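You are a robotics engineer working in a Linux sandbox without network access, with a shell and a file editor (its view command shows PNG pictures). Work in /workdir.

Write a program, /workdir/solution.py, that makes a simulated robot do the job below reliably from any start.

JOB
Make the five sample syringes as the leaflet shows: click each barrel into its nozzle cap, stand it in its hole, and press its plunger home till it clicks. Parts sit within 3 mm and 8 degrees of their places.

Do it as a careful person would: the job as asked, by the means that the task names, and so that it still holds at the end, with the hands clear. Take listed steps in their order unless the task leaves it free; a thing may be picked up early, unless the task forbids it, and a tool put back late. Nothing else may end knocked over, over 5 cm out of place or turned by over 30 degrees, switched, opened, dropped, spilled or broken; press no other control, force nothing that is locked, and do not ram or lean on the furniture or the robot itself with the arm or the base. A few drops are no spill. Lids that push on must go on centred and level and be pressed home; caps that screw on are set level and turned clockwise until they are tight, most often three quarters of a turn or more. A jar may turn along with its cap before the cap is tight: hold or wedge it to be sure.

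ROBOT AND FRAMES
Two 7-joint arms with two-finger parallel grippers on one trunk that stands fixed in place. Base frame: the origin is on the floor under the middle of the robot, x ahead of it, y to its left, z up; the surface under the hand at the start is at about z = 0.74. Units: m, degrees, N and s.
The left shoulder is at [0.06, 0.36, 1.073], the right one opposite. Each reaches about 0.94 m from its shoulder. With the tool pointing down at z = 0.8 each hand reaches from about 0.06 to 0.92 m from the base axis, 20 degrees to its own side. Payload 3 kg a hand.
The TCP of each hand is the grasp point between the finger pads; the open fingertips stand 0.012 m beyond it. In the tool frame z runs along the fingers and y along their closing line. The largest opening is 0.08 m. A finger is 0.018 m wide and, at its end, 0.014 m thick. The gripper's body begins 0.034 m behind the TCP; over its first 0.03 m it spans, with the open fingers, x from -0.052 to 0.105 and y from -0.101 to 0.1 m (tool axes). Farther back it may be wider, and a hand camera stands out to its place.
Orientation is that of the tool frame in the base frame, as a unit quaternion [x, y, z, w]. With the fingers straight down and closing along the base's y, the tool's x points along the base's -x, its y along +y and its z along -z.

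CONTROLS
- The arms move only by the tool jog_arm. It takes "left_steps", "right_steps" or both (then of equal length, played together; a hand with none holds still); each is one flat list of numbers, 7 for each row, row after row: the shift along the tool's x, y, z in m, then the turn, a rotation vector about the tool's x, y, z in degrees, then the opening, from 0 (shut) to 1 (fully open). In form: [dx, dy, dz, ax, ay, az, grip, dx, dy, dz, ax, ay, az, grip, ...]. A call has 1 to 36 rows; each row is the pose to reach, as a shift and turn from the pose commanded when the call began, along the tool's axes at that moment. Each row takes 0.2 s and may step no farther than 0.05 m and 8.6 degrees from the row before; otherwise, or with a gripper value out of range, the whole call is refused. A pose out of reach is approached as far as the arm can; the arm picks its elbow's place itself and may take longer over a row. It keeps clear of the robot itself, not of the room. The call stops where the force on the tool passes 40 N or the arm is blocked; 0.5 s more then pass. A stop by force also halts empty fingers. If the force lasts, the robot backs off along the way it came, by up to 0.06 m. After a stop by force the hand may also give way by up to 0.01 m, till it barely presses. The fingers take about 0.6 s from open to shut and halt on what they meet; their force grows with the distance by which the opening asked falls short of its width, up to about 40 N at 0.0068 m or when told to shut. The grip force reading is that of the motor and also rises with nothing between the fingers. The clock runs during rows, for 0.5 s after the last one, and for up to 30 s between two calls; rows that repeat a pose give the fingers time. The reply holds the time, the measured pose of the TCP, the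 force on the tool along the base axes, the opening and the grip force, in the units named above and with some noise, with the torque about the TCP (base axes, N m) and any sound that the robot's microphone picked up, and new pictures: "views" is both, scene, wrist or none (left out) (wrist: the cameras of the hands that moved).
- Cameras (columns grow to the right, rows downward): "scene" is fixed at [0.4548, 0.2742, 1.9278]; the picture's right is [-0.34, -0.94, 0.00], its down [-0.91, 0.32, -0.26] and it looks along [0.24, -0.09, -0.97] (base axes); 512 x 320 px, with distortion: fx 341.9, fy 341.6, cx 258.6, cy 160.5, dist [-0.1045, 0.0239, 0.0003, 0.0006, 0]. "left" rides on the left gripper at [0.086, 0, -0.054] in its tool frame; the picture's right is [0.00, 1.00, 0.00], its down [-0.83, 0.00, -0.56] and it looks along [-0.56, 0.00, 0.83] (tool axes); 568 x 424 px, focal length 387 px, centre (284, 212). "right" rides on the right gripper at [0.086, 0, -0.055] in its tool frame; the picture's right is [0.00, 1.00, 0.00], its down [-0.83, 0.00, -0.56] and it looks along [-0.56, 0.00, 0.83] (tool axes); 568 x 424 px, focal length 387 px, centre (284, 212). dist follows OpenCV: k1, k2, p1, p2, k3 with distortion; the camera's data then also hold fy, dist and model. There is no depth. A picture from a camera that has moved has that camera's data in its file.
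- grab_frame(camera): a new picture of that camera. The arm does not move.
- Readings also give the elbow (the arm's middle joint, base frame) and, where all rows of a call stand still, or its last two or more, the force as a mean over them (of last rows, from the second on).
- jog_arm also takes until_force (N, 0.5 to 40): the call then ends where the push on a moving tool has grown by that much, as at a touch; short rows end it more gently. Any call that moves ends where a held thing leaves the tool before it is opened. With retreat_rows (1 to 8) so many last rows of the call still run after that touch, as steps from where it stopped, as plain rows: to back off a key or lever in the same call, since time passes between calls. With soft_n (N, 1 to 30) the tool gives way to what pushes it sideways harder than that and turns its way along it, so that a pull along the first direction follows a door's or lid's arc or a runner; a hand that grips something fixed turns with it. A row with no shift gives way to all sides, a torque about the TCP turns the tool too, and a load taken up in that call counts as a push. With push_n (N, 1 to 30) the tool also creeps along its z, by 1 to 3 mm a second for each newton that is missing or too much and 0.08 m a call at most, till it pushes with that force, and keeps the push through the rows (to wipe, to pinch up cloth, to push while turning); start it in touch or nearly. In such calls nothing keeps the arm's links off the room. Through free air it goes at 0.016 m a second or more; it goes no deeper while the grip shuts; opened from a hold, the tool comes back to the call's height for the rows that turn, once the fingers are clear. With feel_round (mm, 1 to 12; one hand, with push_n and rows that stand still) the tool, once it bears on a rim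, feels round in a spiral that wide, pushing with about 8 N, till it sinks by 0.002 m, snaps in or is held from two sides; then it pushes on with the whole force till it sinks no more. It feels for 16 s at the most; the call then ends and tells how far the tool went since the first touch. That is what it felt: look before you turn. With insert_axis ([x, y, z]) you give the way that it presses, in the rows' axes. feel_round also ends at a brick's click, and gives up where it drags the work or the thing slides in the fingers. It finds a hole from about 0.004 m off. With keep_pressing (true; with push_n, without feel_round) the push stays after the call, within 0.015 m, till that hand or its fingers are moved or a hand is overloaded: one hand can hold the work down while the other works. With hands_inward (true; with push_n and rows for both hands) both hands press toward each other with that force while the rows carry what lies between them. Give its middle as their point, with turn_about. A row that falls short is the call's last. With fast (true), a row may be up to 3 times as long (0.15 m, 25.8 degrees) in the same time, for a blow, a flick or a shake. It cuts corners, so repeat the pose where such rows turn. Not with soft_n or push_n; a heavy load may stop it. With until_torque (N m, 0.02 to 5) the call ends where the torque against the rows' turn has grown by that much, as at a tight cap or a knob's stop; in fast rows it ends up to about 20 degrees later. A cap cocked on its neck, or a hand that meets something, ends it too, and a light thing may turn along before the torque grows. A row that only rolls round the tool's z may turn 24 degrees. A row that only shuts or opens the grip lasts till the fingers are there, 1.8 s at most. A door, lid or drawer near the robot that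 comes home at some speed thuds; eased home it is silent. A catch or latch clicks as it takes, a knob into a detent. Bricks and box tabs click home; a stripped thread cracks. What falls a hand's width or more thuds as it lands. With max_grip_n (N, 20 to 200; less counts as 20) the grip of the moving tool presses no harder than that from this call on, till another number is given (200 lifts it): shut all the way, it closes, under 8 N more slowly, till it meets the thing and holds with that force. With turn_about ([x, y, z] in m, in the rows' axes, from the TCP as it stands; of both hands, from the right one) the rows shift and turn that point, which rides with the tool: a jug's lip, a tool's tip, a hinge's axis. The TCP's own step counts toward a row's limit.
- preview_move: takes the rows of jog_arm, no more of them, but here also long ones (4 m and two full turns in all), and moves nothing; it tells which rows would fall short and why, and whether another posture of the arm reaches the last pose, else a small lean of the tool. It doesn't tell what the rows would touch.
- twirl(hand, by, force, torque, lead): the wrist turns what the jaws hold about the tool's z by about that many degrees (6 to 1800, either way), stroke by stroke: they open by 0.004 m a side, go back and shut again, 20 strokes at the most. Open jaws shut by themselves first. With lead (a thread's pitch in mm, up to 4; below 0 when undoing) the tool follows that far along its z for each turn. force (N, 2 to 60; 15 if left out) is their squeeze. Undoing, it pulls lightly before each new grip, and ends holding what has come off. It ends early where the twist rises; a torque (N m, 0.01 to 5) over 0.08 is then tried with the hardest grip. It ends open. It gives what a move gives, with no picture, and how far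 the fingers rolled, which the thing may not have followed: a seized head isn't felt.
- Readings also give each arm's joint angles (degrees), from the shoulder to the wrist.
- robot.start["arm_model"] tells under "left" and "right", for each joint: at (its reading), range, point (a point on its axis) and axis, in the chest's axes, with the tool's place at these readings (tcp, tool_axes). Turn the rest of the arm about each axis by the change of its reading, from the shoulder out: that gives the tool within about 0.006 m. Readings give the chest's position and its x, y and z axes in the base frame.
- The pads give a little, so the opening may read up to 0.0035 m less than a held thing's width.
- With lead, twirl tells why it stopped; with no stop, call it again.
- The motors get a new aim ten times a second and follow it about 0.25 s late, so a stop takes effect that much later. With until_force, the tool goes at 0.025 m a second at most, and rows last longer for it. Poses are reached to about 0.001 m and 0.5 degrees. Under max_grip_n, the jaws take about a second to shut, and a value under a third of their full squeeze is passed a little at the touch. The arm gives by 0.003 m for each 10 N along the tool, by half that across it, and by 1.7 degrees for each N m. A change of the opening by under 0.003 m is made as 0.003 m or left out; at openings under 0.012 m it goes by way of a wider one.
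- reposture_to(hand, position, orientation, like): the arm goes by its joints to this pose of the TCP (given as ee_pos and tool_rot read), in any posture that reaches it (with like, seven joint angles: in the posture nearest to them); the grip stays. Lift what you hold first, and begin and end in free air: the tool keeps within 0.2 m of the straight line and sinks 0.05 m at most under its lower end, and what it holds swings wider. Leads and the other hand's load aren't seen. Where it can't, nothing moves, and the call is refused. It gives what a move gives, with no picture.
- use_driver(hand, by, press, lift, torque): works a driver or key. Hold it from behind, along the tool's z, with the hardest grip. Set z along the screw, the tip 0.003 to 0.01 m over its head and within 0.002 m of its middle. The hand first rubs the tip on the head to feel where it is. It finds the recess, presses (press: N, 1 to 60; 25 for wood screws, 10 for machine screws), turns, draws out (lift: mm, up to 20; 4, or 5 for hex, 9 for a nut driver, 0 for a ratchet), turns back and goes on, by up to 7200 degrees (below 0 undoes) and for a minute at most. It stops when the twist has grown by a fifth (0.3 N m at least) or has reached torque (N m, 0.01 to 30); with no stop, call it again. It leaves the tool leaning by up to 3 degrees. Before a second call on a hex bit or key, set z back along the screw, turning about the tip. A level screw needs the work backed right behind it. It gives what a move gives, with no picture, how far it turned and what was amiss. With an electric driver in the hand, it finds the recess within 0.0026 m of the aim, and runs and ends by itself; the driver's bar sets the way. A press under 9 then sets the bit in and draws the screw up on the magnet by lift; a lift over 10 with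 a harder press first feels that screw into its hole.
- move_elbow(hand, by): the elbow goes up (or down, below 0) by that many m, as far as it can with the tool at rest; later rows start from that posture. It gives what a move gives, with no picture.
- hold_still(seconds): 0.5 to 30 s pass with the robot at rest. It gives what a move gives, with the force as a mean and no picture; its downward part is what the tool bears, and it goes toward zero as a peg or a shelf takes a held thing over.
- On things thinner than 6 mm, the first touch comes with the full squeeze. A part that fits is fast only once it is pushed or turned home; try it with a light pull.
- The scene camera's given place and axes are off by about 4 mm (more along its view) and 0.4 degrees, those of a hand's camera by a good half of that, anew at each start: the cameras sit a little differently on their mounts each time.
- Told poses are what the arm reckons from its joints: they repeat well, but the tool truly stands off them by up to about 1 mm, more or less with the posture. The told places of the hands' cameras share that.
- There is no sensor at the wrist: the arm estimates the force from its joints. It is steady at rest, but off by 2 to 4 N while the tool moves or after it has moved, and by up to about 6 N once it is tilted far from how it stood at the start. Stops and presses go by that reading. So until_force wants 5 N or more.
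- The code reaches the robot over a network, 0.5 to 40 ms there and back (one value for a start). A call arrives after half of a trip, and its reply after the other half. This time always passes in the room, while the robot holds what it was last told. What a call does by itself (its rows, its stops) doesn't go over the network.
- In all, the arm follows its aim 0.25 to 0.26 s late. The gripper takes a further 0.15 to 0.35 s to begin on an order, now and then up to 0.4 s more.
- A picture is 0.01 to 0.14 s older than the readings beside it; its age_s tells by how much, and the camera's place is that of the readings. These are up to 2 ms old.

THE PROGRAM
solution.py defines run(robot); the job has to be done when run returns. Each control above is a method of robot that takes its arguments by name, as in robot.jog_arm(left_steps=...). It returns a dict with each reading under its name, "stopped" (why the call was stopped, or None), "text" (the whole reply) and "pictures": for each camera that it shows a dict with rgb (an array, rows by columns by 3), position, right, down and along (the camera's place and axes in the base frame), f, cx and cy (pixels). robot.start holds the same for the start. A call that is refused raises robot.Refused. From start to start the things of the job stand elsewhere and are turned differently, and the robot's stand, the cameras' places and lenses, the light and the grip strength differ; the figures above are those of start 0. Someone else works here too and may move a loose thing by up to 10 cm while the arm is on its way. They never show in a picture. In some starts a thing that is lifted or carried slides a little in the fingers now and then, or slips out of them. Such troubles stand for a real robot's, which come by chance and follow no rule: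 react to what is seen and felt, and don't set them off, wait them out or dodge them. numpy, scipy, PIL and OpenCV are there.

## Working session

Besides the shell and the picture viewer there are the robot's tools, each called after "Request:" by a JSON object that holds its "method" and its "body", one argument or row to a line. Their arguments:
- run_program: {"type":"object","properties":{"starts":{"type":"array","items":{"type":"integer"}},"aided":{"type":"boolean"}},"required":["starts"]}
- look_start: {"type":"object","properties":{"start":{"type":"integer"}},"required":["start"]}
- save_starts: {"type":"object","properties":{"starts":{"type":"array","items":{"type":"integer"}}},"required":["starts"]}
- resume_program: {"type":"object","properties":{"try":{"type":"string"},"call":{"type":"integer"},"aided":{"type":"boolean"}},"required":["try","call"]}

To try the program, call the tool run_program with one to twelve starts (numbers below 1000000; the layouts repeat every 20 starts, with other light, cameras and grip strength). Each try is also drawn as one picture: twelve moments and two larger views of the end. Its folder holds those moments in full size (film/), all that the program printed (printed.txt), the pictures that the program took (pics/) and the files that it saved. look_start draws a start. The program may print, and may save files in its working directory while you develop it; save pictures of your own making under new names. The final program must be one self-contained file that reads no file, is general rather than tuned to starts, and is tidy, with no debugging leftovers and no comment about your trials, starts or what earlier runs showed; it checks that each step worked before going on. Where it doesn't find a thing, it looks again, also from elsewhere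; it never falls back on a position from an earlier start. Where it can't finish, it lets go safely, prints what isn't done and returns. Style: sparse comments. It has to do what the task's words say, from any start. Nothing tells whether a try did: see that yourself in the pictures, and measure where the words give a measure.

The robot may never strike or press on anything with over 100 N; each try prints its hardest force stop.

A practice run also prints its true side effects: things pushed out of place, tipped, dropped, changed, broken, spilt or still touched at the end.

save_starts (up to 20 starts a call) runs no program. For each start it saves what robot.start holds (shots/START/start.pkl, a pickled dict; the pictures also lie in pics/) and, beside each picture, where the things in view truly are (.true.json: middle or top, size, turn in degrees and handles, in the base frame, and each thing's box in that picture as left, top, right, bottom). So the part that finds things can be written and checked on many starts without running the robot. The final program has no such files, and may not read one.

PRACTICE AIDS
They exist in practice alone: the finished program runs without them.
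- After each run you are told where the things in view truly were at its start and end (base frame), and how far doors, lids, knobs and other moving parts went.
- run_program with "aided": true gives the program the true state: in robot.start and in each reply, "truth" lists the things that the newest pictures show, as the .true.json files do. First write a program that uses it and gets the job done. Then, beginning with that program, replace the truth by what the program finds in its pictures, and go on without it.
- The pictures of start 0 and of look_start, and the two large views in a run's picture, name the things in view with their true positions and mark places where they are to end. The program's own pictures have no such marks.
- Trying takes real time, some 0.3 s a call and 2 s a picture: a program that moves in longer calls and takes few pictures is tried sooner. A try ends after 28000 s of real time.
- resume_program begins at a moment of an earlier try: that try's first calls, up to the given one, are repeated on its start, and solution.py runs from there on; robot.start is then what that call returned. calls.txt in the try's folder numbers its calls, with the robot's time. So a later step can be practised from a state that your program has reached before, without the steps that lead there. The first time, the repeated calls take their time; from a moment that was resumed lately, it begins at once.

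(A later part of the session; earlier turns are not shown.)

```bash
cd /workdir && cat src/c_arm.py src/d_plan.py | head -c 29500
```

```text
class Chain:
    """An arm's kinematics for many postures at once; angles in degrees."""

    def __init__(self, model, chest):
        self.home, self.range = np.array(model["at"]), np.array(model["range"])
        self.points, self.axes = apply(chest, model["point"]), unit(model["axis"]) @ chest[:3, :3].T
        self.tool = chest @ pose(model["tcp"], Rotation.from_matrix(np.transpose(model["tool_axes"])).as_matrix())
        self.skew = np.array([np.cross(np.eye(3), a) for a in self.axes])

    def forward(self, q):
        angles = np.radians(np.atleast_2d(q) - self.home)[:, :, None, None]
        n = len(angles)
        R, p = np.broadcast_to(np.eye(3), (n, 3, 3)), np.zeros((n, 3))
        points, axes = np.empty((n, 7, 3)), np.empty((n, 7, 3))
        for j, K in enumerate(self.skew):
            points[:, j], axes[:, j] = R @ self.points[j] + p, R @ self.axes[j]
            R = R @ (np.eye(3) + np.sin(angles[:, j]) * K + (1 - np.cos(angles[:, j])) * (K @ K))
            p = points[:, j] - R @ self.points[j]
        T = np.tile(np.eye(4), (n, 1, 1))
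        T[:, :3, :3], T[:, :3, 3] = R, p
        return T @ self.tool, points, axes

    def solve(self, targets, seeds, margin=4, rounds=30):
        """Returns postures near the seeds, and which of them reach their targets."""
        targets = np.reshape(targets, (-1, 4, 4))
        low, high = self.range[:, 0] + margin, self.range[:, 1] - margin
        low[3] = 28 + margin
        q = np.clip(np.broadcast_to(seeds, (len(targets), 7)), low, high)
        for k in range(rounds):
            T, points, axes = self.forward(q)
            twist = Rotation.from_matrix(targets[:, :3, :3] @ T[:, :3, :3].transpose(0, 2, 1)).as_rotvec()
            error = np.hstack([targets[:, :3, 3] - T[:, :3, 3], 0.25 * twist])
            J = np.concatenate([np.cross(axes, T[:, None, :3, 3] - points), 0.25 * axes], 2)
            relax = np.maximum(low + 20 - q, 0) - np.maximum(q - high + 20, 0)
            relax[:, 2] -= 0.3 * q[:, 2]
            relax = np.radians(relax) * 0.6 * (k < rounds - 6)
            A = J.transpose(0, 2, 1) @ J + 1e-4 * np.eye(6)
            rest = error - np.einsum("njk,nj->nk", J, relax)
            step = np.degrees(relax + (J @ np.linalg.solve(A, rest[..., None]))[..., 0])
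            q = np.clip(q + step / np.maximum(abs(step).max(1, keepdims=True) / 25, 1), low, high)
        return q, np.linalg.norm(error, axis=1) < 0.5 * MM

    def spans(self, targets):
        """Tells for which tool poses the wrist lies within the arm's length."""
        return np.linalg.norm(targets[:, :3, 3] - 0.207 * targets[:, :3, 2] - self.points[0], axis=1) < 0.81

    def postures(self, targets):
        """Solves each target from several seeds; returns arrays by target and seed."""
        targets = np.reshape(targets, (-1, 4, 4))
        seeds = np.tile([0, 25, 0, 100, 0, 55, self.range[6].mean()], (3, 1))
        seeds[:, 6] += [-110, 0, 110]
        q, good = self.solve(np.repeat(targets, 3, 0), np.tile(seeds, (len(targets), 1)))
        return q.reshape(-1, 3, 7), good.reshape(-1, 3)

    def strain(self, q):
        """A cost for postures near a joint's end, near full stretch or with the elbow swung aside."""
        room = np.minimum(q - self.range[:, 0], self.range[:, 1] - q)
        room[:, 3] = np.minimum(room[:, 3], (q[:, 3] - 25) / 2)
        return 3 * np.exp(-room / 7).sum(1) + abs(q[:, 2]) / 100

    def balls(self, q):
        """Centres and radii of balls around the arm (the first ARM_BALLS) and the hand."""
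        T, points, axes = self.forward(q)
        elbow, wrist, across = points[:, 3], points[:, 4], axes[:, 5]
        back = axes[:, 4] * np.sign(((elbow - wrist) * axes[:, 4]).sum(1, keepdims=True))
        arm = [elbow, wrist + 0.3 * back, wrist + 0.2 * back]
        arm += [wrist + a * back + side * b * across for a, b in ((0.1, 0.05), (0, 0.06)) for side in (1, -1)]
        hand = np.array([[0, 0, 0], [0, .06, -.07], [0, -.06, -.07], [.09, 0, -.06], [0, 0, -.15], [0, 0, -.25]])
        return (np.concatenate([np.stack(arm, 1), apply_all(T, hand)], 1),
                np.array([.1, .07, .08, .06, .06, .065, .065, .06, .06, .06, .035, .075, .06]))


def aimed(target, distance, azimuth, elevation):
    """The tool pose whose camera looks at the target along that azimuth, that far below the level."""
    along = heading(azimuth) * np.cos(np.radians(elevation)) - UP * np.sin(np.radians(elevation))
    return pose(target - distance * along, frame(along, heading(azimuth + 90))) @ np.linalg.inv(CAMERA)


MARGINS = np.array([1, 2, 4, 8, 16, 28]) * MM
MARGIN_COST = np.array([np.inf, 5, 2.2, 0.8, 0.3, 0.1, 0])
ARM_BALLS = 7
SPHERE = unit([d for d in itertools.product((-1, 0, 1), repeat=3) if any(d)])


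class Relief:
    """Height maps of things and of the space beside the table, grown by each of MARGINS, in 1 mm cells."""
    corner, shape = np.array([0.44, -1.0]), np.array([700, 2000])

    def __init__(self, things, sides):
        heights = np.zeros(self.shape, np.float32)
        for thing in things:
            if thing.kind == "plunger" and thing.T[2, 3] < TABLE_Z + 2 * MM:
                thing = thing.at(thing.T)
                thing.rods = [(0, thing.top + 2 * MM, DISC_R[thing.size] + 3 * MM, WHITE)]
            cells = self.cells(apply(thing.T, thing.skin(0.008 if thing.rods else 1)))
            window = tuple(slice(max(a - 3, 0), min(b + 4, n)) for a, b, n in zip(cells.min(0), cells.max(0), self.shape))
            flat = np.moveaxis(np.mgrid[window], 0, -1).reshape(-1, 2) * MM + self.corner
            eye = thing.place + 100 * UP
            rays = unit(np.column_stack([flat, np.full(len(flat), TABLE_Z)]) - eye)
            depth, owner, _ = cast([thing], None, eye, rays)
            heights[window] = np.maximum(heights[window], ((eye[2] + depth * rays[:, 2]) * (owner == 0)).reshape(heights[window].shape))
        y = self.corner[1] + MM * np.arange(self.shape[1])
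        heights[:, (y < sides[0]) | (y > sides[1])] = 9
        self.maps = []
        for margin, more in zip(MARGINS, np.rint(np.diff(MARGINS, prepend=0) / MM).astype(int)):
            for radius in [more] if more < 4 else [4] * (more // 4):
                disc = np.hypot(*np.mgrid[-radius:radius + 1, -radius:radius + 1]) < radius + 0.3
                heights = cv2.dilate(heights, disc.astype(np.uint8))
            self.maps.append(np.maximum(heights + np.float32(margin), np.float32(TABLE_Z + 1 * MM)).ravel())

    def cells(self, points):
        return np.clip(np.rint((points[..., :2] - self.corner) / MM).astype(int), 0, self.shape - 1)

    def rises(self, points):
        """How far each set of points has to rise to keep each margin."""
        index = self.cells(points) @ [self.shape[1], 1]
        return np.stack([(heights[index] - points[..., 2]).max(-1) for heights in self.maps], -1)

    def headroom(self, points):
        """Like rises, but the margins are also kept from the table."""
        return np.maximum(self.rises(points), TABLE_Z + MARGINS - points[..., 2].min(-1)[..., None])

    def clears_arm(self, centres, radii):
        points = centres[:, :ARM_BALLS, None] + radii[:ARM_BALLS, None, None] * SPHERE
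        return self.rises(points.reshape(len(centres), -1, 3))[:, 3] <= 0


MOVE_COST = 3.0
BLOCKED_COST = 7.0
ROLLS = np.array([pose(rotation=about(UP, a)) for a in range(0, 360, 4)])


class Grip:
    """A way to hold a part: its pose in the tool frame and the width between the pads.

    The closing fingers turn a lying part on the table by `skew`, so that the hand can stand askew to it.
    When it is let go on the table, the part tips over into the pose `rest`.
    """

    def __init__(self, T, width, cost=0.0, skew=0, rest=None):
        self.T, self.width, self.cost, self.skew = T, width, cost, skew
        self.rest = T if rest is None else rest
        self.angle = float(np.degrees(np.arctan2(-T[0, 2], -T[2, 2])))
        self.endwise = abs(T[1, 2]) > 0.5
        self.pinch = width < 6 * MM

    def resting(self):
        return Grip(self.rest, self.width)

    def tipping(self, angle):
        """The same grip for a part that is set on its foot's edge and tips to that angle from the fingers."""
        return Grip(self.T, self.width, self.cost, rest=pose(self.T[:3, 3], frame(-about([0, 1, 0], angle)[:, 2])))

    def turned(self, place, part=1.0):
        pivot = apply(place, local(self.T, 5 * MM * UP) * UP)
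        return pose(pivot, about(UP, self.skew * part)) @ shifted(place, -pivot)


class Stance:
    """A tool pose with a grip, reached straight down from `hover`, where the arm's joints read `joints`."""

    def __init__(self, hand, grip, T, opening, lift, cost, blocked):
        self.hand, self.grip, self.T, self.opening, self.cost, self.blocked = hand, grip, T, opening, cost, blocked
        self.hover, self.joints = shifted(T, lift * UP), None


def cost_of(*stances):
    return sum(s.cost if s else np.inf for s in stances)


def cross_grip(part, angle, station=None, depth=None, cost=0.0):
    """Holds the part across its axis, whose foot end points `angle` from the fingers toward the camera.

    The axis passes `depth` beyond the TCP at `station`; by default as deep and as near the top as the table
    under a lying part and its flange or disc allow.
    """
    sine, cosine = np.sin(np.radians(angle)), np.cos(np.radians(angle))
    if depth is None:
        rise = resting_rise(part)
        height = part.below(rise) + rise * (part.top - 0.022 if station is None else station)
        slant = np.radians(abs(angle)) + np.arcsin(rise)
        depth = max(3.5 * MM, 12 * MM - (height - 2 * MM - 9 * MM * abs(np.cos(slant))) / np.sin(slant))
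    if station is None and part.kind == "cap":
        station = (12 * MM - depth) * cosine + 9 * MM * abs(sine) + 3 * MM
    elif station is None:
        station = part.top - 5 * MM - (depth + 7 * MM) * cosine - 9 * MM * abs(sine)
    down = np.array([sine, 0, cosine])
    radius = {"barrel": BODY_R, "cap": CAP_R, "plunger": 0.9 * PISTON_R}[part.kind][part.size]
    return Grip(pose(depth * UP + station * down, frame(-down)), 2 * radius, cost)


def working_grips(part):
    """The grips from which a barrel or plunger can be fitted."""
    if stands(part):
        return [cross_grip(part, a, depth=3.5 * MM, cost=c) for a, c in ((0, .2), (20, 0), (35, 0), (50, .3), (65, .9), (-25, .9))]
    return [cross_grip(part, a, cost=c) for a, c in ((37, .2), (45, 0), (55, .2), (65, .7), (77, 1.5))]


def stands(part):
    return part.kind != "barrel" and part.T[2, 2] > 0.9


def raising_grips(cap):
    """The grips with which a lying cap can be stood up."""
    return [cross_grip(cap, a, s, cost=0.5).tipping(rest) for a, s, rest in ((44, 0.011, 32), (-62, 0.014, -52))]


def carrying_grips(part):
    """The grips for moving a part on the table."""
    ends = [np.array([0, side, 0.0]) for side in (1, -1)]
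    if part.kind == "cap":
        if stands(part):
            return [cross_grip(part, a, s, d, c + abs(a) / 150) for a in (0, 25, -25, -45) for s, d, c in ((0.019, 0.005, 0), (0.022, 0.008, 0.7))]
        if part.T[2, 2] < -0.9:
            laying = [cross_grip(part, a, 0.018, 0.006).tipping(rest) for a, rest in ((28, 48), (-48, -68))]
            return [Grip(g.T @ END_FOR_END, g.width, rest=g.rest @ END_FOR_END) for g in laying]
        grips = raising_grips(part) + [cross_grip(part, a, CAP_L / 2, cost=0.3) for a in (90, -90)]
        return grips + [Grip(pose(8 * MM * UP - end * part.middle[2], frame(end)), CAP_L, 0.5) for end in ends]
    grips = working_grips(part)
    if stands(part):
        return grips
    grips += [cross_grip(part, a, s * part.top, cost=abs(s - 0.55) + abs(abs(a) - 90) / 150)
              for a in (90, -90, 120, 60) for s in (0.33, 0.55, 0.75)]
    if part.kind == "barrel":
        grips += [Grip(pose((12.4 * MM + BODY_R[part.size]) * UP - end * (part.top - 1.4 * MM), frame(end)), 3.2 * MM, 1.3) for end in ends]
    return grips


def awkward_grips(part):
    """More ways to take a part that is hemmed in."""
    if part.T[2, 2] < 0.5:
        grips = [cross_grip(part, side * a, s * part.top, cost=abs(s - 0.55) + abs(a - 90) / 100)
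                 for side in (1, -1) for a in range(50, 131, 8) for s in (0.33, 0.55, 0.75)]
        grips += [g for g in carrying_grips(part) if g.endwise]
        return [Grip(g.T, g.width, g.cost + abs(skew) / 14, skew) for g in grips for skew in range(-42, 43, 14)]
    angles, (low, high, rim, _) = range(-78, 79, 6), part.rods[-1]
    if part.kind == "cap":
        return [cross_grip(part, a, 0.021, 7 * MM, 1) for a in angles]
    grips = [Grip(cross_grip(part, a, (low + high) / 2, 6 * MM).T, 2 * rim, 2.5) for a in angles]
    return grips + [cross_grip(part, a, None, 7 * MM, 1) for a in angles if part.kind == "barrel"]


def per_scene(method):
    """Keeps the results of a planner's method for as long as nothing has moved."""
    @functools.wraps(method)
    def kept(self, *args):
        state = (len(self.failures), b"".join(t.world(self.scene.tools).tobytes() for t in self.scene.known + self.scene.unexplored))
        if self.kept.get("state") != state:
            self.kept = {"state": state}
        if (method, args) not in self.kept:
            self.kept[method, args] = method(self, *args)
        return self.kept[method, args]
    return kept


class Planner:
    """Chooses grips and poses among the things of the scene."""

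    def __init__(self, scene, chains):
        self.scene, self.chains = scene, chains
        self.failures, self.verdicts, self.kept = [], {}, {}

    def postures(self, hand, poses, relief, near=None):
        """The best posture for each pose, and its cost (infinite where there is none)."""
        chain = self.chains[hand]
        joints, costs = np.zeros((len(poses), 7)), np.full(len(poses), np.inf)
        within = np.flatnonzero(chain.spans(poses))
        if len(within):
            q, good = chain.postures(poses[within])
            flat = q.reshape(-1, 7)
            cost = chain.strain(flat) + (0 if near is None else np.linalg.norm(flat - near, axis=1) / 200)
            cost = np.where(good.ravel() & relief.clears_arm(*chain.balls(flat)), cost, np.inf).reshape(-1, 3)
            joints[within], costs[within] = q[np.arange(len(q)), cost.argmin(1)], cost.min(1)
        return joints, costs

    def rolls(self, hand, part, place, grip, slack, lenient):
        """The stances that hold the part at a place and keep the hand clear of things, rolled about its axis."""
        place = grip.turned(place)
        axis, skew = place[:3, 2], np.radians(abs(grip.skew))
        steep = abs(axis[2]) > 0.5
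        if steep:
            opening = 2 * max(r for _, _, r, _ in part.rods) + (13 if slack else 7) * MM
        else:
            opening = (grip.width + (10 if grip.pinch else 7) * MM) / np.cos(skew) + 18 * MM * np.tan(skew)
        held = pose(grip.T[:3, 3], frame(grip.T[:3, 2], np.array([1e-3, 0, 1])))
        poses = pose(place[:3, 3], frame(axis, np.array([1e-3, 0, -1]))) @ ROLLS[::1 if grip.endwise else 3 if steep else 2] @ np.linalg.inv(held)
        outward = unit(place[:2, 3] - self.chains[hand].points[0, :2])
        poses = poses[(abs(poses[:, 2, 1]) < 0.28) & (poses[:, 2, 2] < -0.15) & (poses[:, :2, 2] @ outward > -0.6)
                      & self.chains[hand].spans(poses)]
        if not len(poses):
            return []
        relief = self.scene.relief(part)
        points = apply_all(poses, hand_skin(round(opening / MM)))
        rises = relief.rises(points)
        lifts = np.maximum(rises[:, -1], max(relief.rises(apply(place, part.skin(0.01)))[-1], 0.04)) + 2 * MM
        blocked = (rises[:, 0] > slack) & lenient
        if blocked.any():
            rises[blocked] = self.scene.relief(*self.scene.loose, part).rises(points[blocked])
        early = np.clip(rises[:, 3], 0, slack)
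        costs = (MARGIN_COST[(rises <= early[:, None]).sum(1)] + BLOCKED_COST * blocked + 2 * abs(poses[:, 2, 1])
                 + 0.3 * (1 + poses[:, 2, 2]) + 20 * early)
        return [Stance(hand, grip, shifted(T, e * UP), opening, lift - e, cost, b)
                for T, e, lift, cost, b in zip(poses, early, lifts, costs, blocked) if cost < np.inf]

    def best(self, hand, groups, relief):
        """The cheapest reachable stance of each group, or None."""
        chain, stances = self.chains[hand], [s for group in groups for s in group]
        if stances:
            low, costs = self.postures(hand, np.array([s.T for s in stances]), relief)
            high, keep = low.copy(), np.flatnonzero(costs < np.inf)
            if len(keep):
                high[keep], good = chain.solve([stances[k].hover for k in keep], low[keep], rounds=14)
                change = abs(high[keep] - low[keep]).max(1)
                costs[keep] = np.where(good & (change < 50), np.maximum(costs[keep], chain.strain(high[keep])) + change / 80, np.inf)
            for stance, joints, cost in zip(stances, high, costs):
                stance.joints = joints
                stance.cost += cost + 2.5 * sum(alike(stance.T, T) for T in self.failures)
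        return [min((s for s in group if s.cost < np.inf), key=cost_of, default=None) for group in groups]

    def stances(self, hand, part, pairs, slack=0.0, lenient=False):
        """The best stance for each (place, grip). It may end `slack` higher; `lenient` admits loose parts in the way."""
        groups = [self.rolls(hand, part, place, grip, slack, lenient) for place, grip in pairs]
        return self.best(hand, groups, self.scene.relief(part))

    @per_scene
    def picks(self, part, lenient=True):
        """The stances that take a part off the table, best first."""
        found = []
        for grips in (carrying_grips, awkward_grips):
            if all(s.cost > MOVE_COST + 1 for s in found):
                pairs = [(part.T, g) for g in grips(part)]
                found += [s for hand in HANDS for s in self.stances(hand, part, pairs, lenient=lenient)
                          if s and (not s.grip.skew or self.turns_freely(part, s.grip))]
        return sorted(found, key=lambda s: s.cost + s.grip.cost)

    def turns_freely(self, part, grip):
        points = apply_all(np.array([grip.turned(part.T, k / 3) for k in range(4)]), part.skin(0.008))
        gaps = [o.distance(points).min(1) for o in self.scene.others(part) if o.distance(part.place) < 0.15]
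        return all(gap.min() > min(gap[0] - 2 * MM, 2 * MM) for gap in gaps)

    @per_scene
    def free_places(self, part, upright, hands, shun):
        """(pose, cost) for open spots on the table within reach of the hands, away from the points to shun."""
        low, high = self.scene.rack.T[:2, 3] + TABLE_SPAN
        spots = np.array([[x, y, TABLE_Z + 0.01] for x in spaced(low[0] + 0.03, 0.88, 0.015) for y in spaced(low[1] + 0.06, high[1] - 0.06, 0.015)])
        others = self.scene.others(part) + self.scene.unexplored
        room = np.min([o.distance(spots) for o in others], 0)
        reach = np.max([np.linalg.norm(spots[:, :2] - self.chains[h].points[0, :2], axis=1) for h in hands], 0)
        inland = np.minimum(spots[:, :2] - low, high - spots[:, :2]).min(1)
        costs = 2 * np.exp(-room / 0.03) + 3 * np.exp(-inland / 0.035) + 12 * np.maximum(reach - 0.7, 0)
        costs += sum(4 * np.exp(-(np.linalg.norm(spots[:, :2] - p[:2], axis=1) / 0.2) ** 2) for p in shun)
        costs += 0.7 * np.linalg.norm(spots - self.scene.whereabouts(part), axis=1)
        costs[room < 0.022] = np.inf
        places, skin = [], part.skin(0.008)
        for _ in range(12):
            k = costs.argmin()
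            for T in [pose([*spots[k, :2], TABLE_Z])] if upright else [lying(part, spots[k], a) for a in range(0, 360, 30)]:
                points = apply(T, skin)
                inland = min((points[:, :2] - low).min(), (high - points[:, :2]).min())
                if min(o.distance(points).min() for o in others) > 0.008 and inland > 0.018 and costs[k] < np.inf:
                    places.append((T, costs[k] + (not upright) * 5 * np.exp(-inland / 0.025)))
            costs[np.linalg.norm(spots - spots[k], axis=1) < 0.05] = np.inf
        return places

    def relocation(self, part, picks, upright, user=None, later=None, shun=()):
        """The cheapest (cost, pick, place) that moves the part to a free spot; `later` prices the places."""
        best = (np.inf, None, None)
        for hand in HANDS:
            own = [s for s in picks if s.hand == hand and (not upright or s.grip.T[2, 2] < -0.2)][:8]
            places = self.free_places(part, upright, frozenset({hand, user or hand}), tuple(map(tuple, shun))) if own else []
            if later and places:
                places = [(T, cost + more) for (T, cost), more in zip(places, later([T for T, _ in places])) if more < np.inf]
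            pairs = list(itertools.product(sorted(places, key=lambda p: p[1])[:5 if upright else 24], own))
            for ((T, cost), pick), put in zip(pairs, self.put_stances(hand, part, [(T, s.grip) for (T, _), s in pairs])):
                total = MOVE_COST + cost + pick.grip.cost + cost_of(pick, put)
                if total < best[0]:
                    best = (total, pick, T)
        return best

    def put_stances(self, hand, part, pairs):
        flat = all(abs(T[2, 2]) < 0.5 for T, _ in pairs)
        return self.stances(hand, part, [(T, grip.resting()) for T, grip in pairs], 3 * MM * (flat and part.hand is not None))

    def click_stances(self, hand, barrel, cap, pairs, lenient=False):
        places = [pose(T[:3, 3] + CAPPED * UP) for T, _ in pairs]
        others, skin = self.scene.others(barrel, cap), barrel.skin(0.005)
        roomy = [T[2, 2] > 0.99 and min(o.distance(apply(P, skin)).min() for o in others) > 3 * MM for (T, _), P in zip(pairs, places)]
        found = iter(self.stances(hand, barrel, [(P, g) for P, (_, g), ok in zip(places, pairs, roomy) if ok], lenient=lenient))
        return [next(found) if ok else None for ok in roomy]

    def next_move(self, part):
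        """The first move toward fitting a part: (cost, thing, pick, place), with no place if it can be fitted now."""
        cap = self.scene.cap_for(part)
        goal, slack = self.scene.goal(part)
        grips, options = working_grips(part), []
        for hand in HANDS:
            ends = self.stances(hand, part, [(goal, g) for g in grips], slack, True)
            usable = [g for g, end in zip(grips, ends) if end]
            picks = self.stances(hand, part, [(part.T, g) for g in usable], lenient=True)
            clicks = self.click_stances(hand, part, cap, [(cap.T, g) for g in usable], True) if cap else picks
            for end, pick, click in zip(filter(None, ends), picks, clicks):
                needs = [(cap, click), (part, pick)] if cap else [(part, pick)]
                options.append((end.cost + end.grip.cost + sum(min(cost_of(s), MOVE_COST + 1) for _, s in needs), end, needs))
        best = (np.inf, None, None, None)
        for bound, end, needs in sorted(options, key=lambda o: o[0]):
            if bound > best[0] - 0.5:
                break
            total, moves, stances = end.cost + end.grip.cost, [], [(part, end)]
            for thing, direct in needs:
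                cost, pick, place = cost_of(direct), direct, None
                if cost > MOVE_COST + 1:
                    cost, pick, place = min((cost, pick, place), self.preparation(thing, part, end), key=lambda m: m[0])
                total += cost
                stances.append((part if place is None else thing, pick))
                if place is not None:
                    moves.append((thing, pick, place))
            if total < best[0]:
                blocked = [(t, s) for t, s in stances if s.blocked]
                free = [m for m in moves if not m[1].blocked]
                move = free[0] if free else self.clearing(*blocked[0], [s.T[:3, 3] for _, s in stances]) if blocked else (part, needs[-1][1], None)
                if move:
                    best = (total, *move)
        return best

    def preparation(self, thing, part, end):
        """A relocation after which the hand and grip of `end` can take the part, or click it into the cap."""
        def later(places):
            pairs = [(T, end.grip) for T in places]
            found = self.stances(end.hand, part, pairs) if thing is part else self.click_stances(end.hand, part, thing, pairs)
            return [cost_of(s) for s in found]

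        move = self.relocation(thing, self.picks(thing), thing.kind == "cap" or stands(thing), end.hand, later)
        return move if move[0] < 3 * MOVE_COST else min(move, self.detour(thing, end.hand), key=lambda m: m[0])

    @per_scene
    def detour(self, thing, user):
        """A relocation to where the part can be taken anew for its preparation."""
        def later(places):
            return np.min([[cost_of(s) for s in self.stances(hand, thing, [(T, g) for T in places])]
                           for hand in HANDS for g in raising_grips(thing)], 0)

        if thing.kind == "cap" and not stands(thing):
            cost, pick, place = self.relocation(thing, self.picks(thing), False, later=later)
        else:
            cost, pick, place = self.relocation(thing, self.picks(thing), stands(thing), user, shun=[thing.place])
        raised = self.relocation(thing, self.picks(thing), True, user) if thing.kind == "cap" and not stands(thing) else (np.inf,)
        return min((cost + 2 * MOVE_COST, pick, place), (raised[0] + MOVE_COST, *raised[1:]), key=lambda m: m[0])

    def clearing(self, held, stance, shun):
        """A move that takes a loose part out of the way of a stance, or None."""
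        hand = make_hand(stance.opening).at(stance.T)

        def gap(thing):
            skin = apply(thing.T, thing.skin(0.005))
            return min(hand.distance(skin - drop * UP).min() for drop in spaced(0, 0.12, 0.01))

        in_way = sorted((t for t in self.scene.loose if t is not held and gap(t) < 6 * MM), key=gap)
        return next(filter(None, (self.removal(t, shun, False) for t in in_way)), None)

    def removal(self, thing, shun, lenient):
        """A move toward getting a part to an open spot away from the rack and the points to shun, or None."""
        _, pick, place = self.relocation(thing, self.picks(thing, lenient), stands(thing), shun=shun + [self.scene.rack.place])
        return pick and (self.clearing(thing, pick, [thing.place]) if pick.blocked else (thing, pick, place))

    def access(self, thing):
        """What it costs to take a part, or to click into a cap, with the other loose parts out of the way."""
        stances = list(self.picks(thing))
        if thing.kind == "cap":
            barrel = make_barrel(thing.size)
            stances += [s for hand in HANDS for s in self.click_stances(hand, barrel, thing, [(thing.T, g) for g in working_grips(barrel)], True) if s]
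        return min((s.cost + s.grip.cost - BLOCKED_COST * s.blocked for s in stances), default=np.inf)

    def shut_in(self, thing):
        """Tells if a loose part will be much harder to get at once the syringes stand in the rack."""
        scene, key = self.scene, (thing, *thing.place.round(2))
        if key not in self.verdicts:
            future = copy.copy(scene)
            future.unexplored = [p.at(scene.goal(p)[0]) for p in scene.barrels + scene.plungers * (thing.kind == "plunger")
                                 if thing.kind == "plunger" or p.size != thing.size]
            later = Planner(future, self.chains).access(thing) if scene.rack.distance(thing.place) < 0.15 else 0
            self.verdicts[key] = later > 3.5 and later > self.access(thing) + 1.5
        return self.verdicts[key]

    def choose(self, parts, current):
        """The next move toward fitting one of the parts, with that part: (part, thing, pick, place), or None."""
        scene = self.scene
        urgent = [t for t in scene.loose if self.shut_in(t) and any(p.size == t.size for p in parts)]
        for thing in urgent:
            move = self.removal(thing, [], True)
            if move:
                return thing, *move

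        def urgency(part):
            return part is not current, min(scene.rack.distance(t.place) for t in (part, scene.cap_for(part) or part))

        best, choice = np.inf, None
        for group in ([p for p in parts if any(t.size == p.size for t in urgent)], parts):
            for part in sorted(group, key=urgency):
                cost, *move = self.next_move(part)
                if cost < best:
                    best, choice = cost, (part, *move)
                if best < 3 * MOVE_COST:
                    break
            if choice:
                break
        return choice

    def press_stances(self, plunger):
        """Each hand's stance that sets the shut fingertips on the middle of a plunger's disc when it is home."""
        top = apply(self.scene.goal(plunger)[0], PLUNGER_L[plunger.size] * UP)
        relief, poses = self.scene.relief(plunger), []
        for tilt, azimuth in itertools.product((0, 20, 35, 50, 65, -20, -40), range(0, 360, 15)):
            R = about(UP, azimuth) @ about([0, 1, 0], -tilt) @ DOWN
            poses.append(pose(top - R @ [9 * MM * np.sign(tilt), 0, 12 * MM], R))
        rises = relief.rises(apply_all(np.array(poses), hand_skin(0)))
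        costs = MARGIN_COST[(rises <= 0).sum(1)]
        found = [self.best(hand, [[Stance(hand, None, T, 0, max(r[-1], 0.03 +
```

```bash
cd /workdir && cat src/c_arm.py src/d_plan.py | tail -c +29501; cat src/e_motion.py
```

```text
 plunger.T[2, 3] + PLUNGER_L[plunger.size] - top[2]) + 4 * MM, cost + 1 + T[2, 2], False)
                                   for T, r, cost in zip(poses, rises, costs) if cost < np.inf]], relief)[0] for hand in HANDS]
        return [s for s in found if s]


def alike(A, B):
    return np.linalg.norm(A[:3, 3] - B[:3, 3]) < 0.015 and abs(A[:3, :3] - B[:3, :3]).max() < 0.12


class Scene:
    """What is known of the things on the table; a thing that has not been found has no pose."""

    def __init__(self, tools):
        self.tools = tools
        self.rack = make_rack()
        self.barrels, self.caps, self.plungers = ([make(i) for i in range(5)] for make in (make_barrel, make_cap, make_plunger))
        self.things = [self.rack, *make_holders(), make_leaflet(), *self.plungers, *self.barrels, *self.caps]
        self.unexplored = [Thing("unexplored", boxes=[box((480, -900, 0), (1100, 900, 170)), box((930, -900, 0), (1100, 900, 270))]).at(pose(TABLE_Z * UP))]
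        self.pressed = set()
        self.reliefs = {}

    def others(self, *left_out):
        return [t for t in self.things if t.T is not None and not t.hand and t not in left_out]

    @property
    def known(self):
        return [t for t in self.things if t.T is not None]

    @property
    def missing(self):
        return [t for t in self.things if t.T is None]

    @property
    def held(self):
        return next((t for t in self.things if t.hand), None)

    def lose(self, thing):
        """Forgets a thing's pose, and keeps the arms off the places where it may be."""
        skin = apply(thing.world(self.tools), thing.skin(0.02))
        height = 0.06 if thing.hand else skin[:, 2].max() - TABLE_Z
        zone = box([*(skin.min(0)[:2] - 0.1) / MM, 0], [*(skin.max(0)[:2] + 0.1) / MM, height / MM])
        self.unexplored.append(Thing("unexplored", boxes=[zone]).at(pose(TABLE_Z * UP)))
        self.pressed.discard(thing)
        thing.T = thing.hand = None

    def whereabouts(self, thing):
        return apply(thing.world(self.tools), thing.middle)

    @property
    def loose(self):
        return [t for t in self.others() if t.rods and not self.fitted(t)]

    def cap_for(self, part):
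        return self.caps[part.size] if part.kind == "barrel" and self.caps[part.size] in self.things else None

    def join(self, barrel, cap):
        barrel.rods = [(z0 - CAPPED, z1 - CAPPED, r, s) for z0, z1, r, s in cap.rods] + barrel.rods
        self.things.remove(cap)

    def goal(self, part):
        """Where a barrel or plunger belongs, and how far above that it may be let go."""
        seat = apply(self.rack.T, [0, (2 - part.size) * PITCH, SEATED])
        return (pose(seat), 5 * MM) if part.kind == "barrel" else (pose(seat + PRESSED * UP), 40 * MM)

    def leeway(self, part):
        return 4 * MM if part.kind == "barrel" else BARREL_L[part.size] - PRESSED - 15 * MM

    def fitted(self, part):
        """Tells if a capped barrel stands in its hole, or a plunger in its barrel."""
        if part.kind == "cap" or part.T is None or part.hand or self.cap_for(part):
            return False
        off = part.T[:3, 3] - self.goal(part)[0][:3, 3]
        return np.hypot(*off[:2]) < 4 * MM and -4 * MM < off[2] < self.leeway(part) and part.T[2, 2] > 0.995

    def relief(self, *left_out):
        things = self.others(*left_out) + self.unexplored
        key = b"".join(t.T.tobytes() for t in things)
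        sides = (-0.62, 0.62) if self.rack.T is None else self.rack.T[1, 3] + TABLE_SPAN[:, 1] + [-0.13, 0.2]
        self.reliefs[key] = self.reliefs.pop(key, None) or Relief(things, sides)
        if len(self.reliefs) > 4:
            del self.reliefs[next(iter(self.reliefs))]
        return self.reliefs[key]


PARKS = np.array([[0.42, 0.42, 1.1], [0.34, 0.54, 1.12], [0.35, 0.46, 1.12], [0.26, 0.62, 1.12]])
WIDE = 0.08


class Setback(Exception):
    """A step did not work out; the job goes on from what is then seen."""


def other_hand(hand):
    return HANDS[hand == "left"]


class Arms:
    """Moves the arms clear of the scene and of each other, and keeps their latest readings."""

    def __init__(self, robot):
        self.robot, start = robot, robot.start
        chest = pose(start["chest position"], np.transpose(start["chest axes"]))
        self.chains = {hand: Chain(start["arm_model"][hand], chest) for hand in HANDS}
        self.cameras = {hand: Camera(hand, start["pictures"][hand]) for hand in HANDS}
        self.tools, self.aims, self.widths, self.joints = {}, {}, {}, {}
        self.openings = dict.fromkeys(HANDS, WIDE)
        self.refused = []
        self.scene = Scene(self.tools)
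        self.planner = Planner(self.scene, self.chains)
        self.read(start)
        self.aims.update(self.tools)

    def read(self, reply, moved=None, aim=None):
        for hand in HANDS:
            self.tools[hand] = pose(reply[f"{hand}_ee_pos"], Rotation.from_quat(reply[f"{hand}_tool_rot"]).as_matrix())
            self.widths[hand], self.joints[hand] = reply[f"{hand}_width"], np.array(reply[f"{hand}_joint angles"])
        if moved:
            # The joints stick a little, so a full correction overshoots: the next move makes up for part of the miss.
            shift, twist = difference(aim, self.tools[moved])
            trust = 1 if reply["stopped"] or np.linalg.norm(shift) > 0.02 else 0.35
            self.aims[moved] = aim @ pose(trust * shift, turn(np.radians(trust * twist)))
        part = self.scene.held
        if part and self.widths[part.hand] < 0.7 * MM:
            self.scene.lose(part)
            raise Setback(f"the {part} slipped out of the fingers")
        return reply

    def jog(self, hand, T, step=0.025, hold=0, **options):
        """Moves in a straight line; with until_force, the reply's "stopped" tells of a touch."""
        shift, twist = difference(self.aims[hand], T)
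        count = int(np.clip(np.ceil(max(np.linalg.norm(shift) / step, np.linalg.norm(twist) / 6)), 1, 36 - hold))
        rows = [[*(part * shift), *(part * twist), self.openings[hand] / WIDE] for part in np.minimum(np.arange(1, count + hold + 1) / count, 1)]
        reply = self.read(self.robot.jog_arm(**{f"{hand}_steps": np.ravel(rows).tolist()}, **options), hand, T)
        if reply["stopped"] and "until_force" not in options:
            self.wait()
            raise Setback(reply["stopped"])
        return reply

    def nudge(self, hand, shift, **options):
        return self.jog(hand, shifted(self.aims[hand], shift), **options)

    def level(self, hand, rise):
        """The pose straight over or under the hand's aim, that far above where the hand is."""
        return shifted(self.aims[hand], (self.tools[hand][2, 3] + rise - self.aims[hand][2, 3]) * UP)

    def wait(self):
        return self.read(self.robot.hold_still(seconds=0.5))

    def open_to(self, hand, opening):
        if opening != self.openings[hand]:
            self.openings[hand] = min(opening, WIDE)
            self.nudge(hand, 0, hold=2)

    def widest(self, T, opening, part, margin=2):
        """The widest opening from `opening` up at which a hand keeps one of MARGINS from all but the part."""
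        relief = self.scene.relief(part)
        for width in range(2 * int(opening / MM / 2) + 2, 81, 2):
            skin = hand_skin(width)
            if relief.rises(apply(T, skin[skin[:, 2] > -0.033]))[margin] > 1 * MM:
                break
            opening = width * MM
        return opening

    def picture(self, hand):
        self.wait()
        picture = self.robot.grab_frame(camera=hand)["pictures"][hand]
        return View(self.cameras[hand], picture, self.tools, self.widths[hand], self.shape(other_hand(hand)))

    def shape(self, hand):
        """A hand and its forearm as things."""
        elbow, wrist = self.chains[hand].forward(self.joints[hand])[1][0, 3:5]
        forearm = Thing("forearm", rods=[(-0.07, np.linalg.norm(elbow - wrist), 0.09, ROBOT)])
        return [make_hand(self.widths[hand]).at(self.tools[hand]), forearm.at(pose(wrist, frame(elbow - wrist)))]

    def skin(self, hand):
        """Points on a hand and on what it holds, in the tool frame."""
        points, part = hand_skin(round(self.widths[hand] / MM), 2), self.scene.held
        return np.vstack([points, apply(part.T, part.skin(0.012))]) if part and part.hand == hand else points

    def gaps(self, hand, postures, others_posture=None):
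        """The distance from the other arm in each posture."""
        other = other_hand(hand)
        centres, radii = self.chains[hand].balls(postures)
        there, sizes = self.chains[other].balls(self.joints[other] if others_posture is None else others_posture)
        return (np.linalg.norm(centres[:, :, None] - there, axis=-1) - radii[:, None] - sizes).min((1, 2))

    def lower(self, hand, T, force=8, tolerance=1.5 * MM):
        """Goes down to a pose in stages, ready to stop at a touch; returns the height that is left."""
        touches = 0
        for _ in range(14):
            left = self.tools[hand][2, 3] - T[2, 3]
            stage = max(left - 0.04, 0.008 if left > 0.014 else 0)
            if self.jog(hand, shifted(T, stage * UP), step=0.005 if stage else 0.002, until_force=force)["stopped"]:
                self.wait()
                touches += 1
                if touches == 2 or self.tools[hand][2, 3] - T[2, 3] < tolerance:
                    break
            elif not stage:
                break
        return self.tools[hand][2, 3] - T[2, 3]

    def rise(self, hand):
        """Lifts the hand straight up till it is clear of everything."""
        rises = self.scene.relief().headroom(apply(self.tools[hand], self.skin(hand)))
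        if rises[-2] > -4 * MM and rises[-1] < 1:
            top = self.level(hand, rises[-1])
            if rises[-1] > 0.03:
                self.nudge(hand, 0.015 * UP, step=0.005)
            self.jog(hand, top, step=0.012)

    def stretch_cost(self, hand, start, end):
        """The cost of going straight from one posture to another; infinite if that is not safe."""
        chain, relief = self.chains[hand], self.scene.relief()
        postures = np.linspace(start, end, 2 + int(abs(end - start) @ [1.5, 1.5, 1, 1.2, .6, .6, .3] / 2))
        poses = chain.forward(postures)[0]
        path, points = poses[:, :3, 3], apply_all(poses, self.skin(hand))
        safe = (not any(abs(np.array([start, end]) - pair).max() < 3 for pair in self.refused)
                and np.linalg.norm(path - np.linspace(path[0], path[-1], len(path)), axis=1).max() < 0.17
                and path[:, 2].min() > path[[0, -1], 2].min() - 0.04
                and relief.headroom(points)[:, -2].max() <= 0
                and relief.clears_arm(*chain.balls(postures))[1:].all()
                and self.gaps(hand, postures).min() >= min(0.01, self.gaps(hand, start)[0] - 2 * MM))
        if not safe:
            return np.inf
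        # Loose things may have been moved since they were seen, so low stretches near them cost extra.
        wary = np.full(len(path), TABLE_Z + 0.05)
        for thing in self.scene.loose:
            near = np.linalg.norm(path[:, :2] - thing.place[:2], axis=1) < 0.2
            wary[near] = np.maximum(wary[near], 2 * thing.place[2] - TABLE_Z + 0.015)
        sideways = np.linalg.norm(np.diff(points[:, ::10, :2], axis=0), axis=2).mean(1)
        cost = 40 + np.linalg.norm(end - start) + 2500 * sideways @ (points[..., 2].min(1) < wary)[1:]
        part = self.scene.held
        if part and part.hand == hand:
            carried = apply_all(poses, part.place[None])[:, 0]
            overhang = max(self.scene.rack.T[0, 3] + TABLE_SPAN[0, 0] + 0.08 - carried[:, 0].min(), 0)
            cost += 3000 * overhang + 300 * (carried[:, 2].max() - TABLE_Z)
        return cost

    def route(self, hand, T, joints):
        """The (pose, posture) stops of a safe way to a pose, or None."""
        chain, here = self.chains[hand], self.joints[hand]
        between = [here + part * (joints - here) for part in (0.33, 0.67)]
        ends = [(self.tools[hand], here), (T, joints)]
        ends += [(pose(self.tools[hand][:3, 3] * (1 - part) + T[:3, 3] * part, swing(M[:3, 2], -UP) @ M[:3, :3]), q)
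                 for part, q, M in zip((0.33, 0.67), between, chain.forward(between)[0])]
        vias = [(shifted(E, up * UP + back * unit((chain.points[0] - E[:3, 3]) * [1, 1, 0])), q) for E, q in ends
                for up, back in ((.04, 0), (.09, 0), (.16, 0), (.05, .07), (.14, .1), (.25, .05), (.28, .16))]
        vias += [(shifted(E, up * UP + away * unit((E[:3, 3] - self.tools[other_hand(hand)][:3, 3]) * [1, 1, 0])), q) for E, q in ends[:2]
                 for up, away in ((.01, .06), (.06, .14))]
        postures, good = chain.solve([V for V, _ in vias], [q for _, q in vias])
        stops = ends[:2] + [(V, q) for (V, _), q, ok in zip(vias, postures, good) if ok]
        raised = np.vstack([np.linspace(here, joints, 5) - [0, angle, 0, 0, 0, 0, 0] for angle in (15, 40)])
        stops += [(V, q) for V, q in zip(chain.forward(raised)[0], raised) if q[1] > -60]
        postures = np.array([q for _, q in stops])
        costs, checked = 40 + np.linalg.norm(postures[:, None] - postures, axis=2), set()
        while True:
            total, previous = dijkstra(costs, indices=1, return_predecessors=True)
            if total[0] == np.inf:
                return None
            way = [0]
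            while way[-1] != 1:
                way.append(previous[way[-1]])
            unchecked = [pair for pair in zip(way, way[1:]) if pair not in checked]
            if not unchecked:
                return [stops[k] for k in way[1:]]
            for a, b in unchecked:
                costs[b, a] = self.stretch_cost(hand, postures[a], postures[b])
                checked.add((a, b))

    def travel(self, hand, T, joints):
        for _ in range(6):
            if abs(self.tools[hand] - T).max() < 0.01 and abs(self.joints[hand] - joints).max() < 10:
                return
            self.rise(hand)
            route = self.route(hand, T, joints)
            if route is None:
                break
            if all(self.reposture(hand, *stop) for stop in route):
                return
        raise Setback(f"the {hand} arm has no clear way")

    def reposture(self, hand, T, joints):
        """Goes straight to a posture, in several legs if a held part is swung far; tells if the robot accepted that."""
        here = self.joints[hand]
        legs = 1 + int(abs(joints - here).max() / 130) * bool(self.scene.held)
        for E, q in [(self.chains[hand].forward(q)[0][0], q) for q in np.linspace(here, joints, legs + 1)[1:-1]] + [(T, joints)]:
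            try:
                reply = self.robot.reposture_to(hand=hand, position=E[:3, 3].tolist(), like=q.tolist(),
                                                orientation=Rotation.from_matrix(E[:3, :3]).as_quat().tolist())
            except self.robot.Refused:
                self.refused += [(here, joints), (self.joints[hand], joints)]
                return False
            if self.read(reply, hand, E)["stopped"]:
                self.wait()
                raise Setback(reply["stopped"])
        return True

    def park(self, hand, others_posture=None, may_ask=True):
        """Takes an arm back to its own side, clear of the posture that the other is about to take.

        With `may_ask`, the other arm is parked first if it bars the way.
        """
        poses = np.array([pose(p * [1, 1 if hand == "left" else -1, 1], DOWN) for p in PARKS])
        postures, costs = self.planner.postures(hand, poses, self.scene.relief())
        costs[self.scene.relief().rises(apply_all(poses, hand_skin(80, 2)))[:, -1] > 0] = np.inf
        crowding = np.maximum(0.12 - self.gaps(hand, postures, others_posture), 0)
        k = np.argmin(np.where(costs < np.inf, crowding, np.inf))
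        if np.linalg.norm(self.tools[hand][:3, 3] - poses[k, :3, 3]) > 0.02:
            hemmed_in = self.gaps(hand, self.joints[hand])[0] < 0.1 and self.route(hand, poses[k], postures[k]) is None
            if hemmed_in and may_ask:
                self.park(other_hand(hand), may_ask=False)
            self.travel(hand, poses[k], postures[k])

    def hover(self, stance):
        hand, T, joints = stance.hand, stance.hover, stance.joints
        lack = self.scene.relief().headroom(apply(T, self.skin(hand)))[-2] + 6 * MM
        if 0 < lack < 0.2:
            T = shifted(T, lack * UP)
            joints = self.chains[hand].solve(T, joints)[0][0]
        self.park(other_hand(hand), joints)
        self.travel(hand, T, joints)

    def viewpoints(self, hand, points, distances, azimuths, elevations, subjects=()):
        """(cost, pose, posture) for the ways to look at points, best first; the first of each range is preferred."""
        target, scene = np.mean(points, 0), self.scene
        choices = list(itertools.product(distances, azimuths, elevations))
        poses = np.array([aimed(target, *choice) for choice in choices])
        costs = abs(np.array(choices) - choices[0]) @ [6, 0.02 * (len(azimuths) < 8), 0.02]
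        costs[scene.relief().rises(apply_all(poses, hand_skin(80, 2)))[:, -1] > 0] = np.inf
        costs[(poses[:, 0, 3] < 0.3) | (poses[:, 2, 3] < TABLE_Z + 0.07)] = np.inf
        clear = np.flatnonzero(costs < np.inf)
        postures, strain = self.planner.postures(hand, poses[clear], scene.relief(), self.joints[hand])
        screens = [t for t in scene.known if t not in subjects] + self.shape(other_hand(hand))
        found = []
        for k, posture, cost, gap in zip(clear, postures, strain, self.gaps(hand, postures) if len(clear) else ()):
            if cost < np.inf and gap > 0.02:
                seen = unhidden(np.array(points), (poses[k] @ CAMERA)[:3, 3], screens, self.tools).mean() if subjects else 1
                if seen > 0.4:
                    found.append((costs[k] + 0.6 * cost + 6 * (1 - seen), poses[k], posture))
        return sorted(found, key=lambda v: v[0])

    def look(self, hand, viewpoints):
        """A view from the first viewpoint that the arm gets to, as a list that may be empty."""
        for _, T, posture in viewpoints[:4]:
            held = self.scene.held
            try:
                self.travel(hand, T, posture)
            except Setback:
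                if held is not self.scene.held:
                    raise
                continue
            self.open_to(hand, WIDE)
            return [self.picture(hand)]
        return []
```

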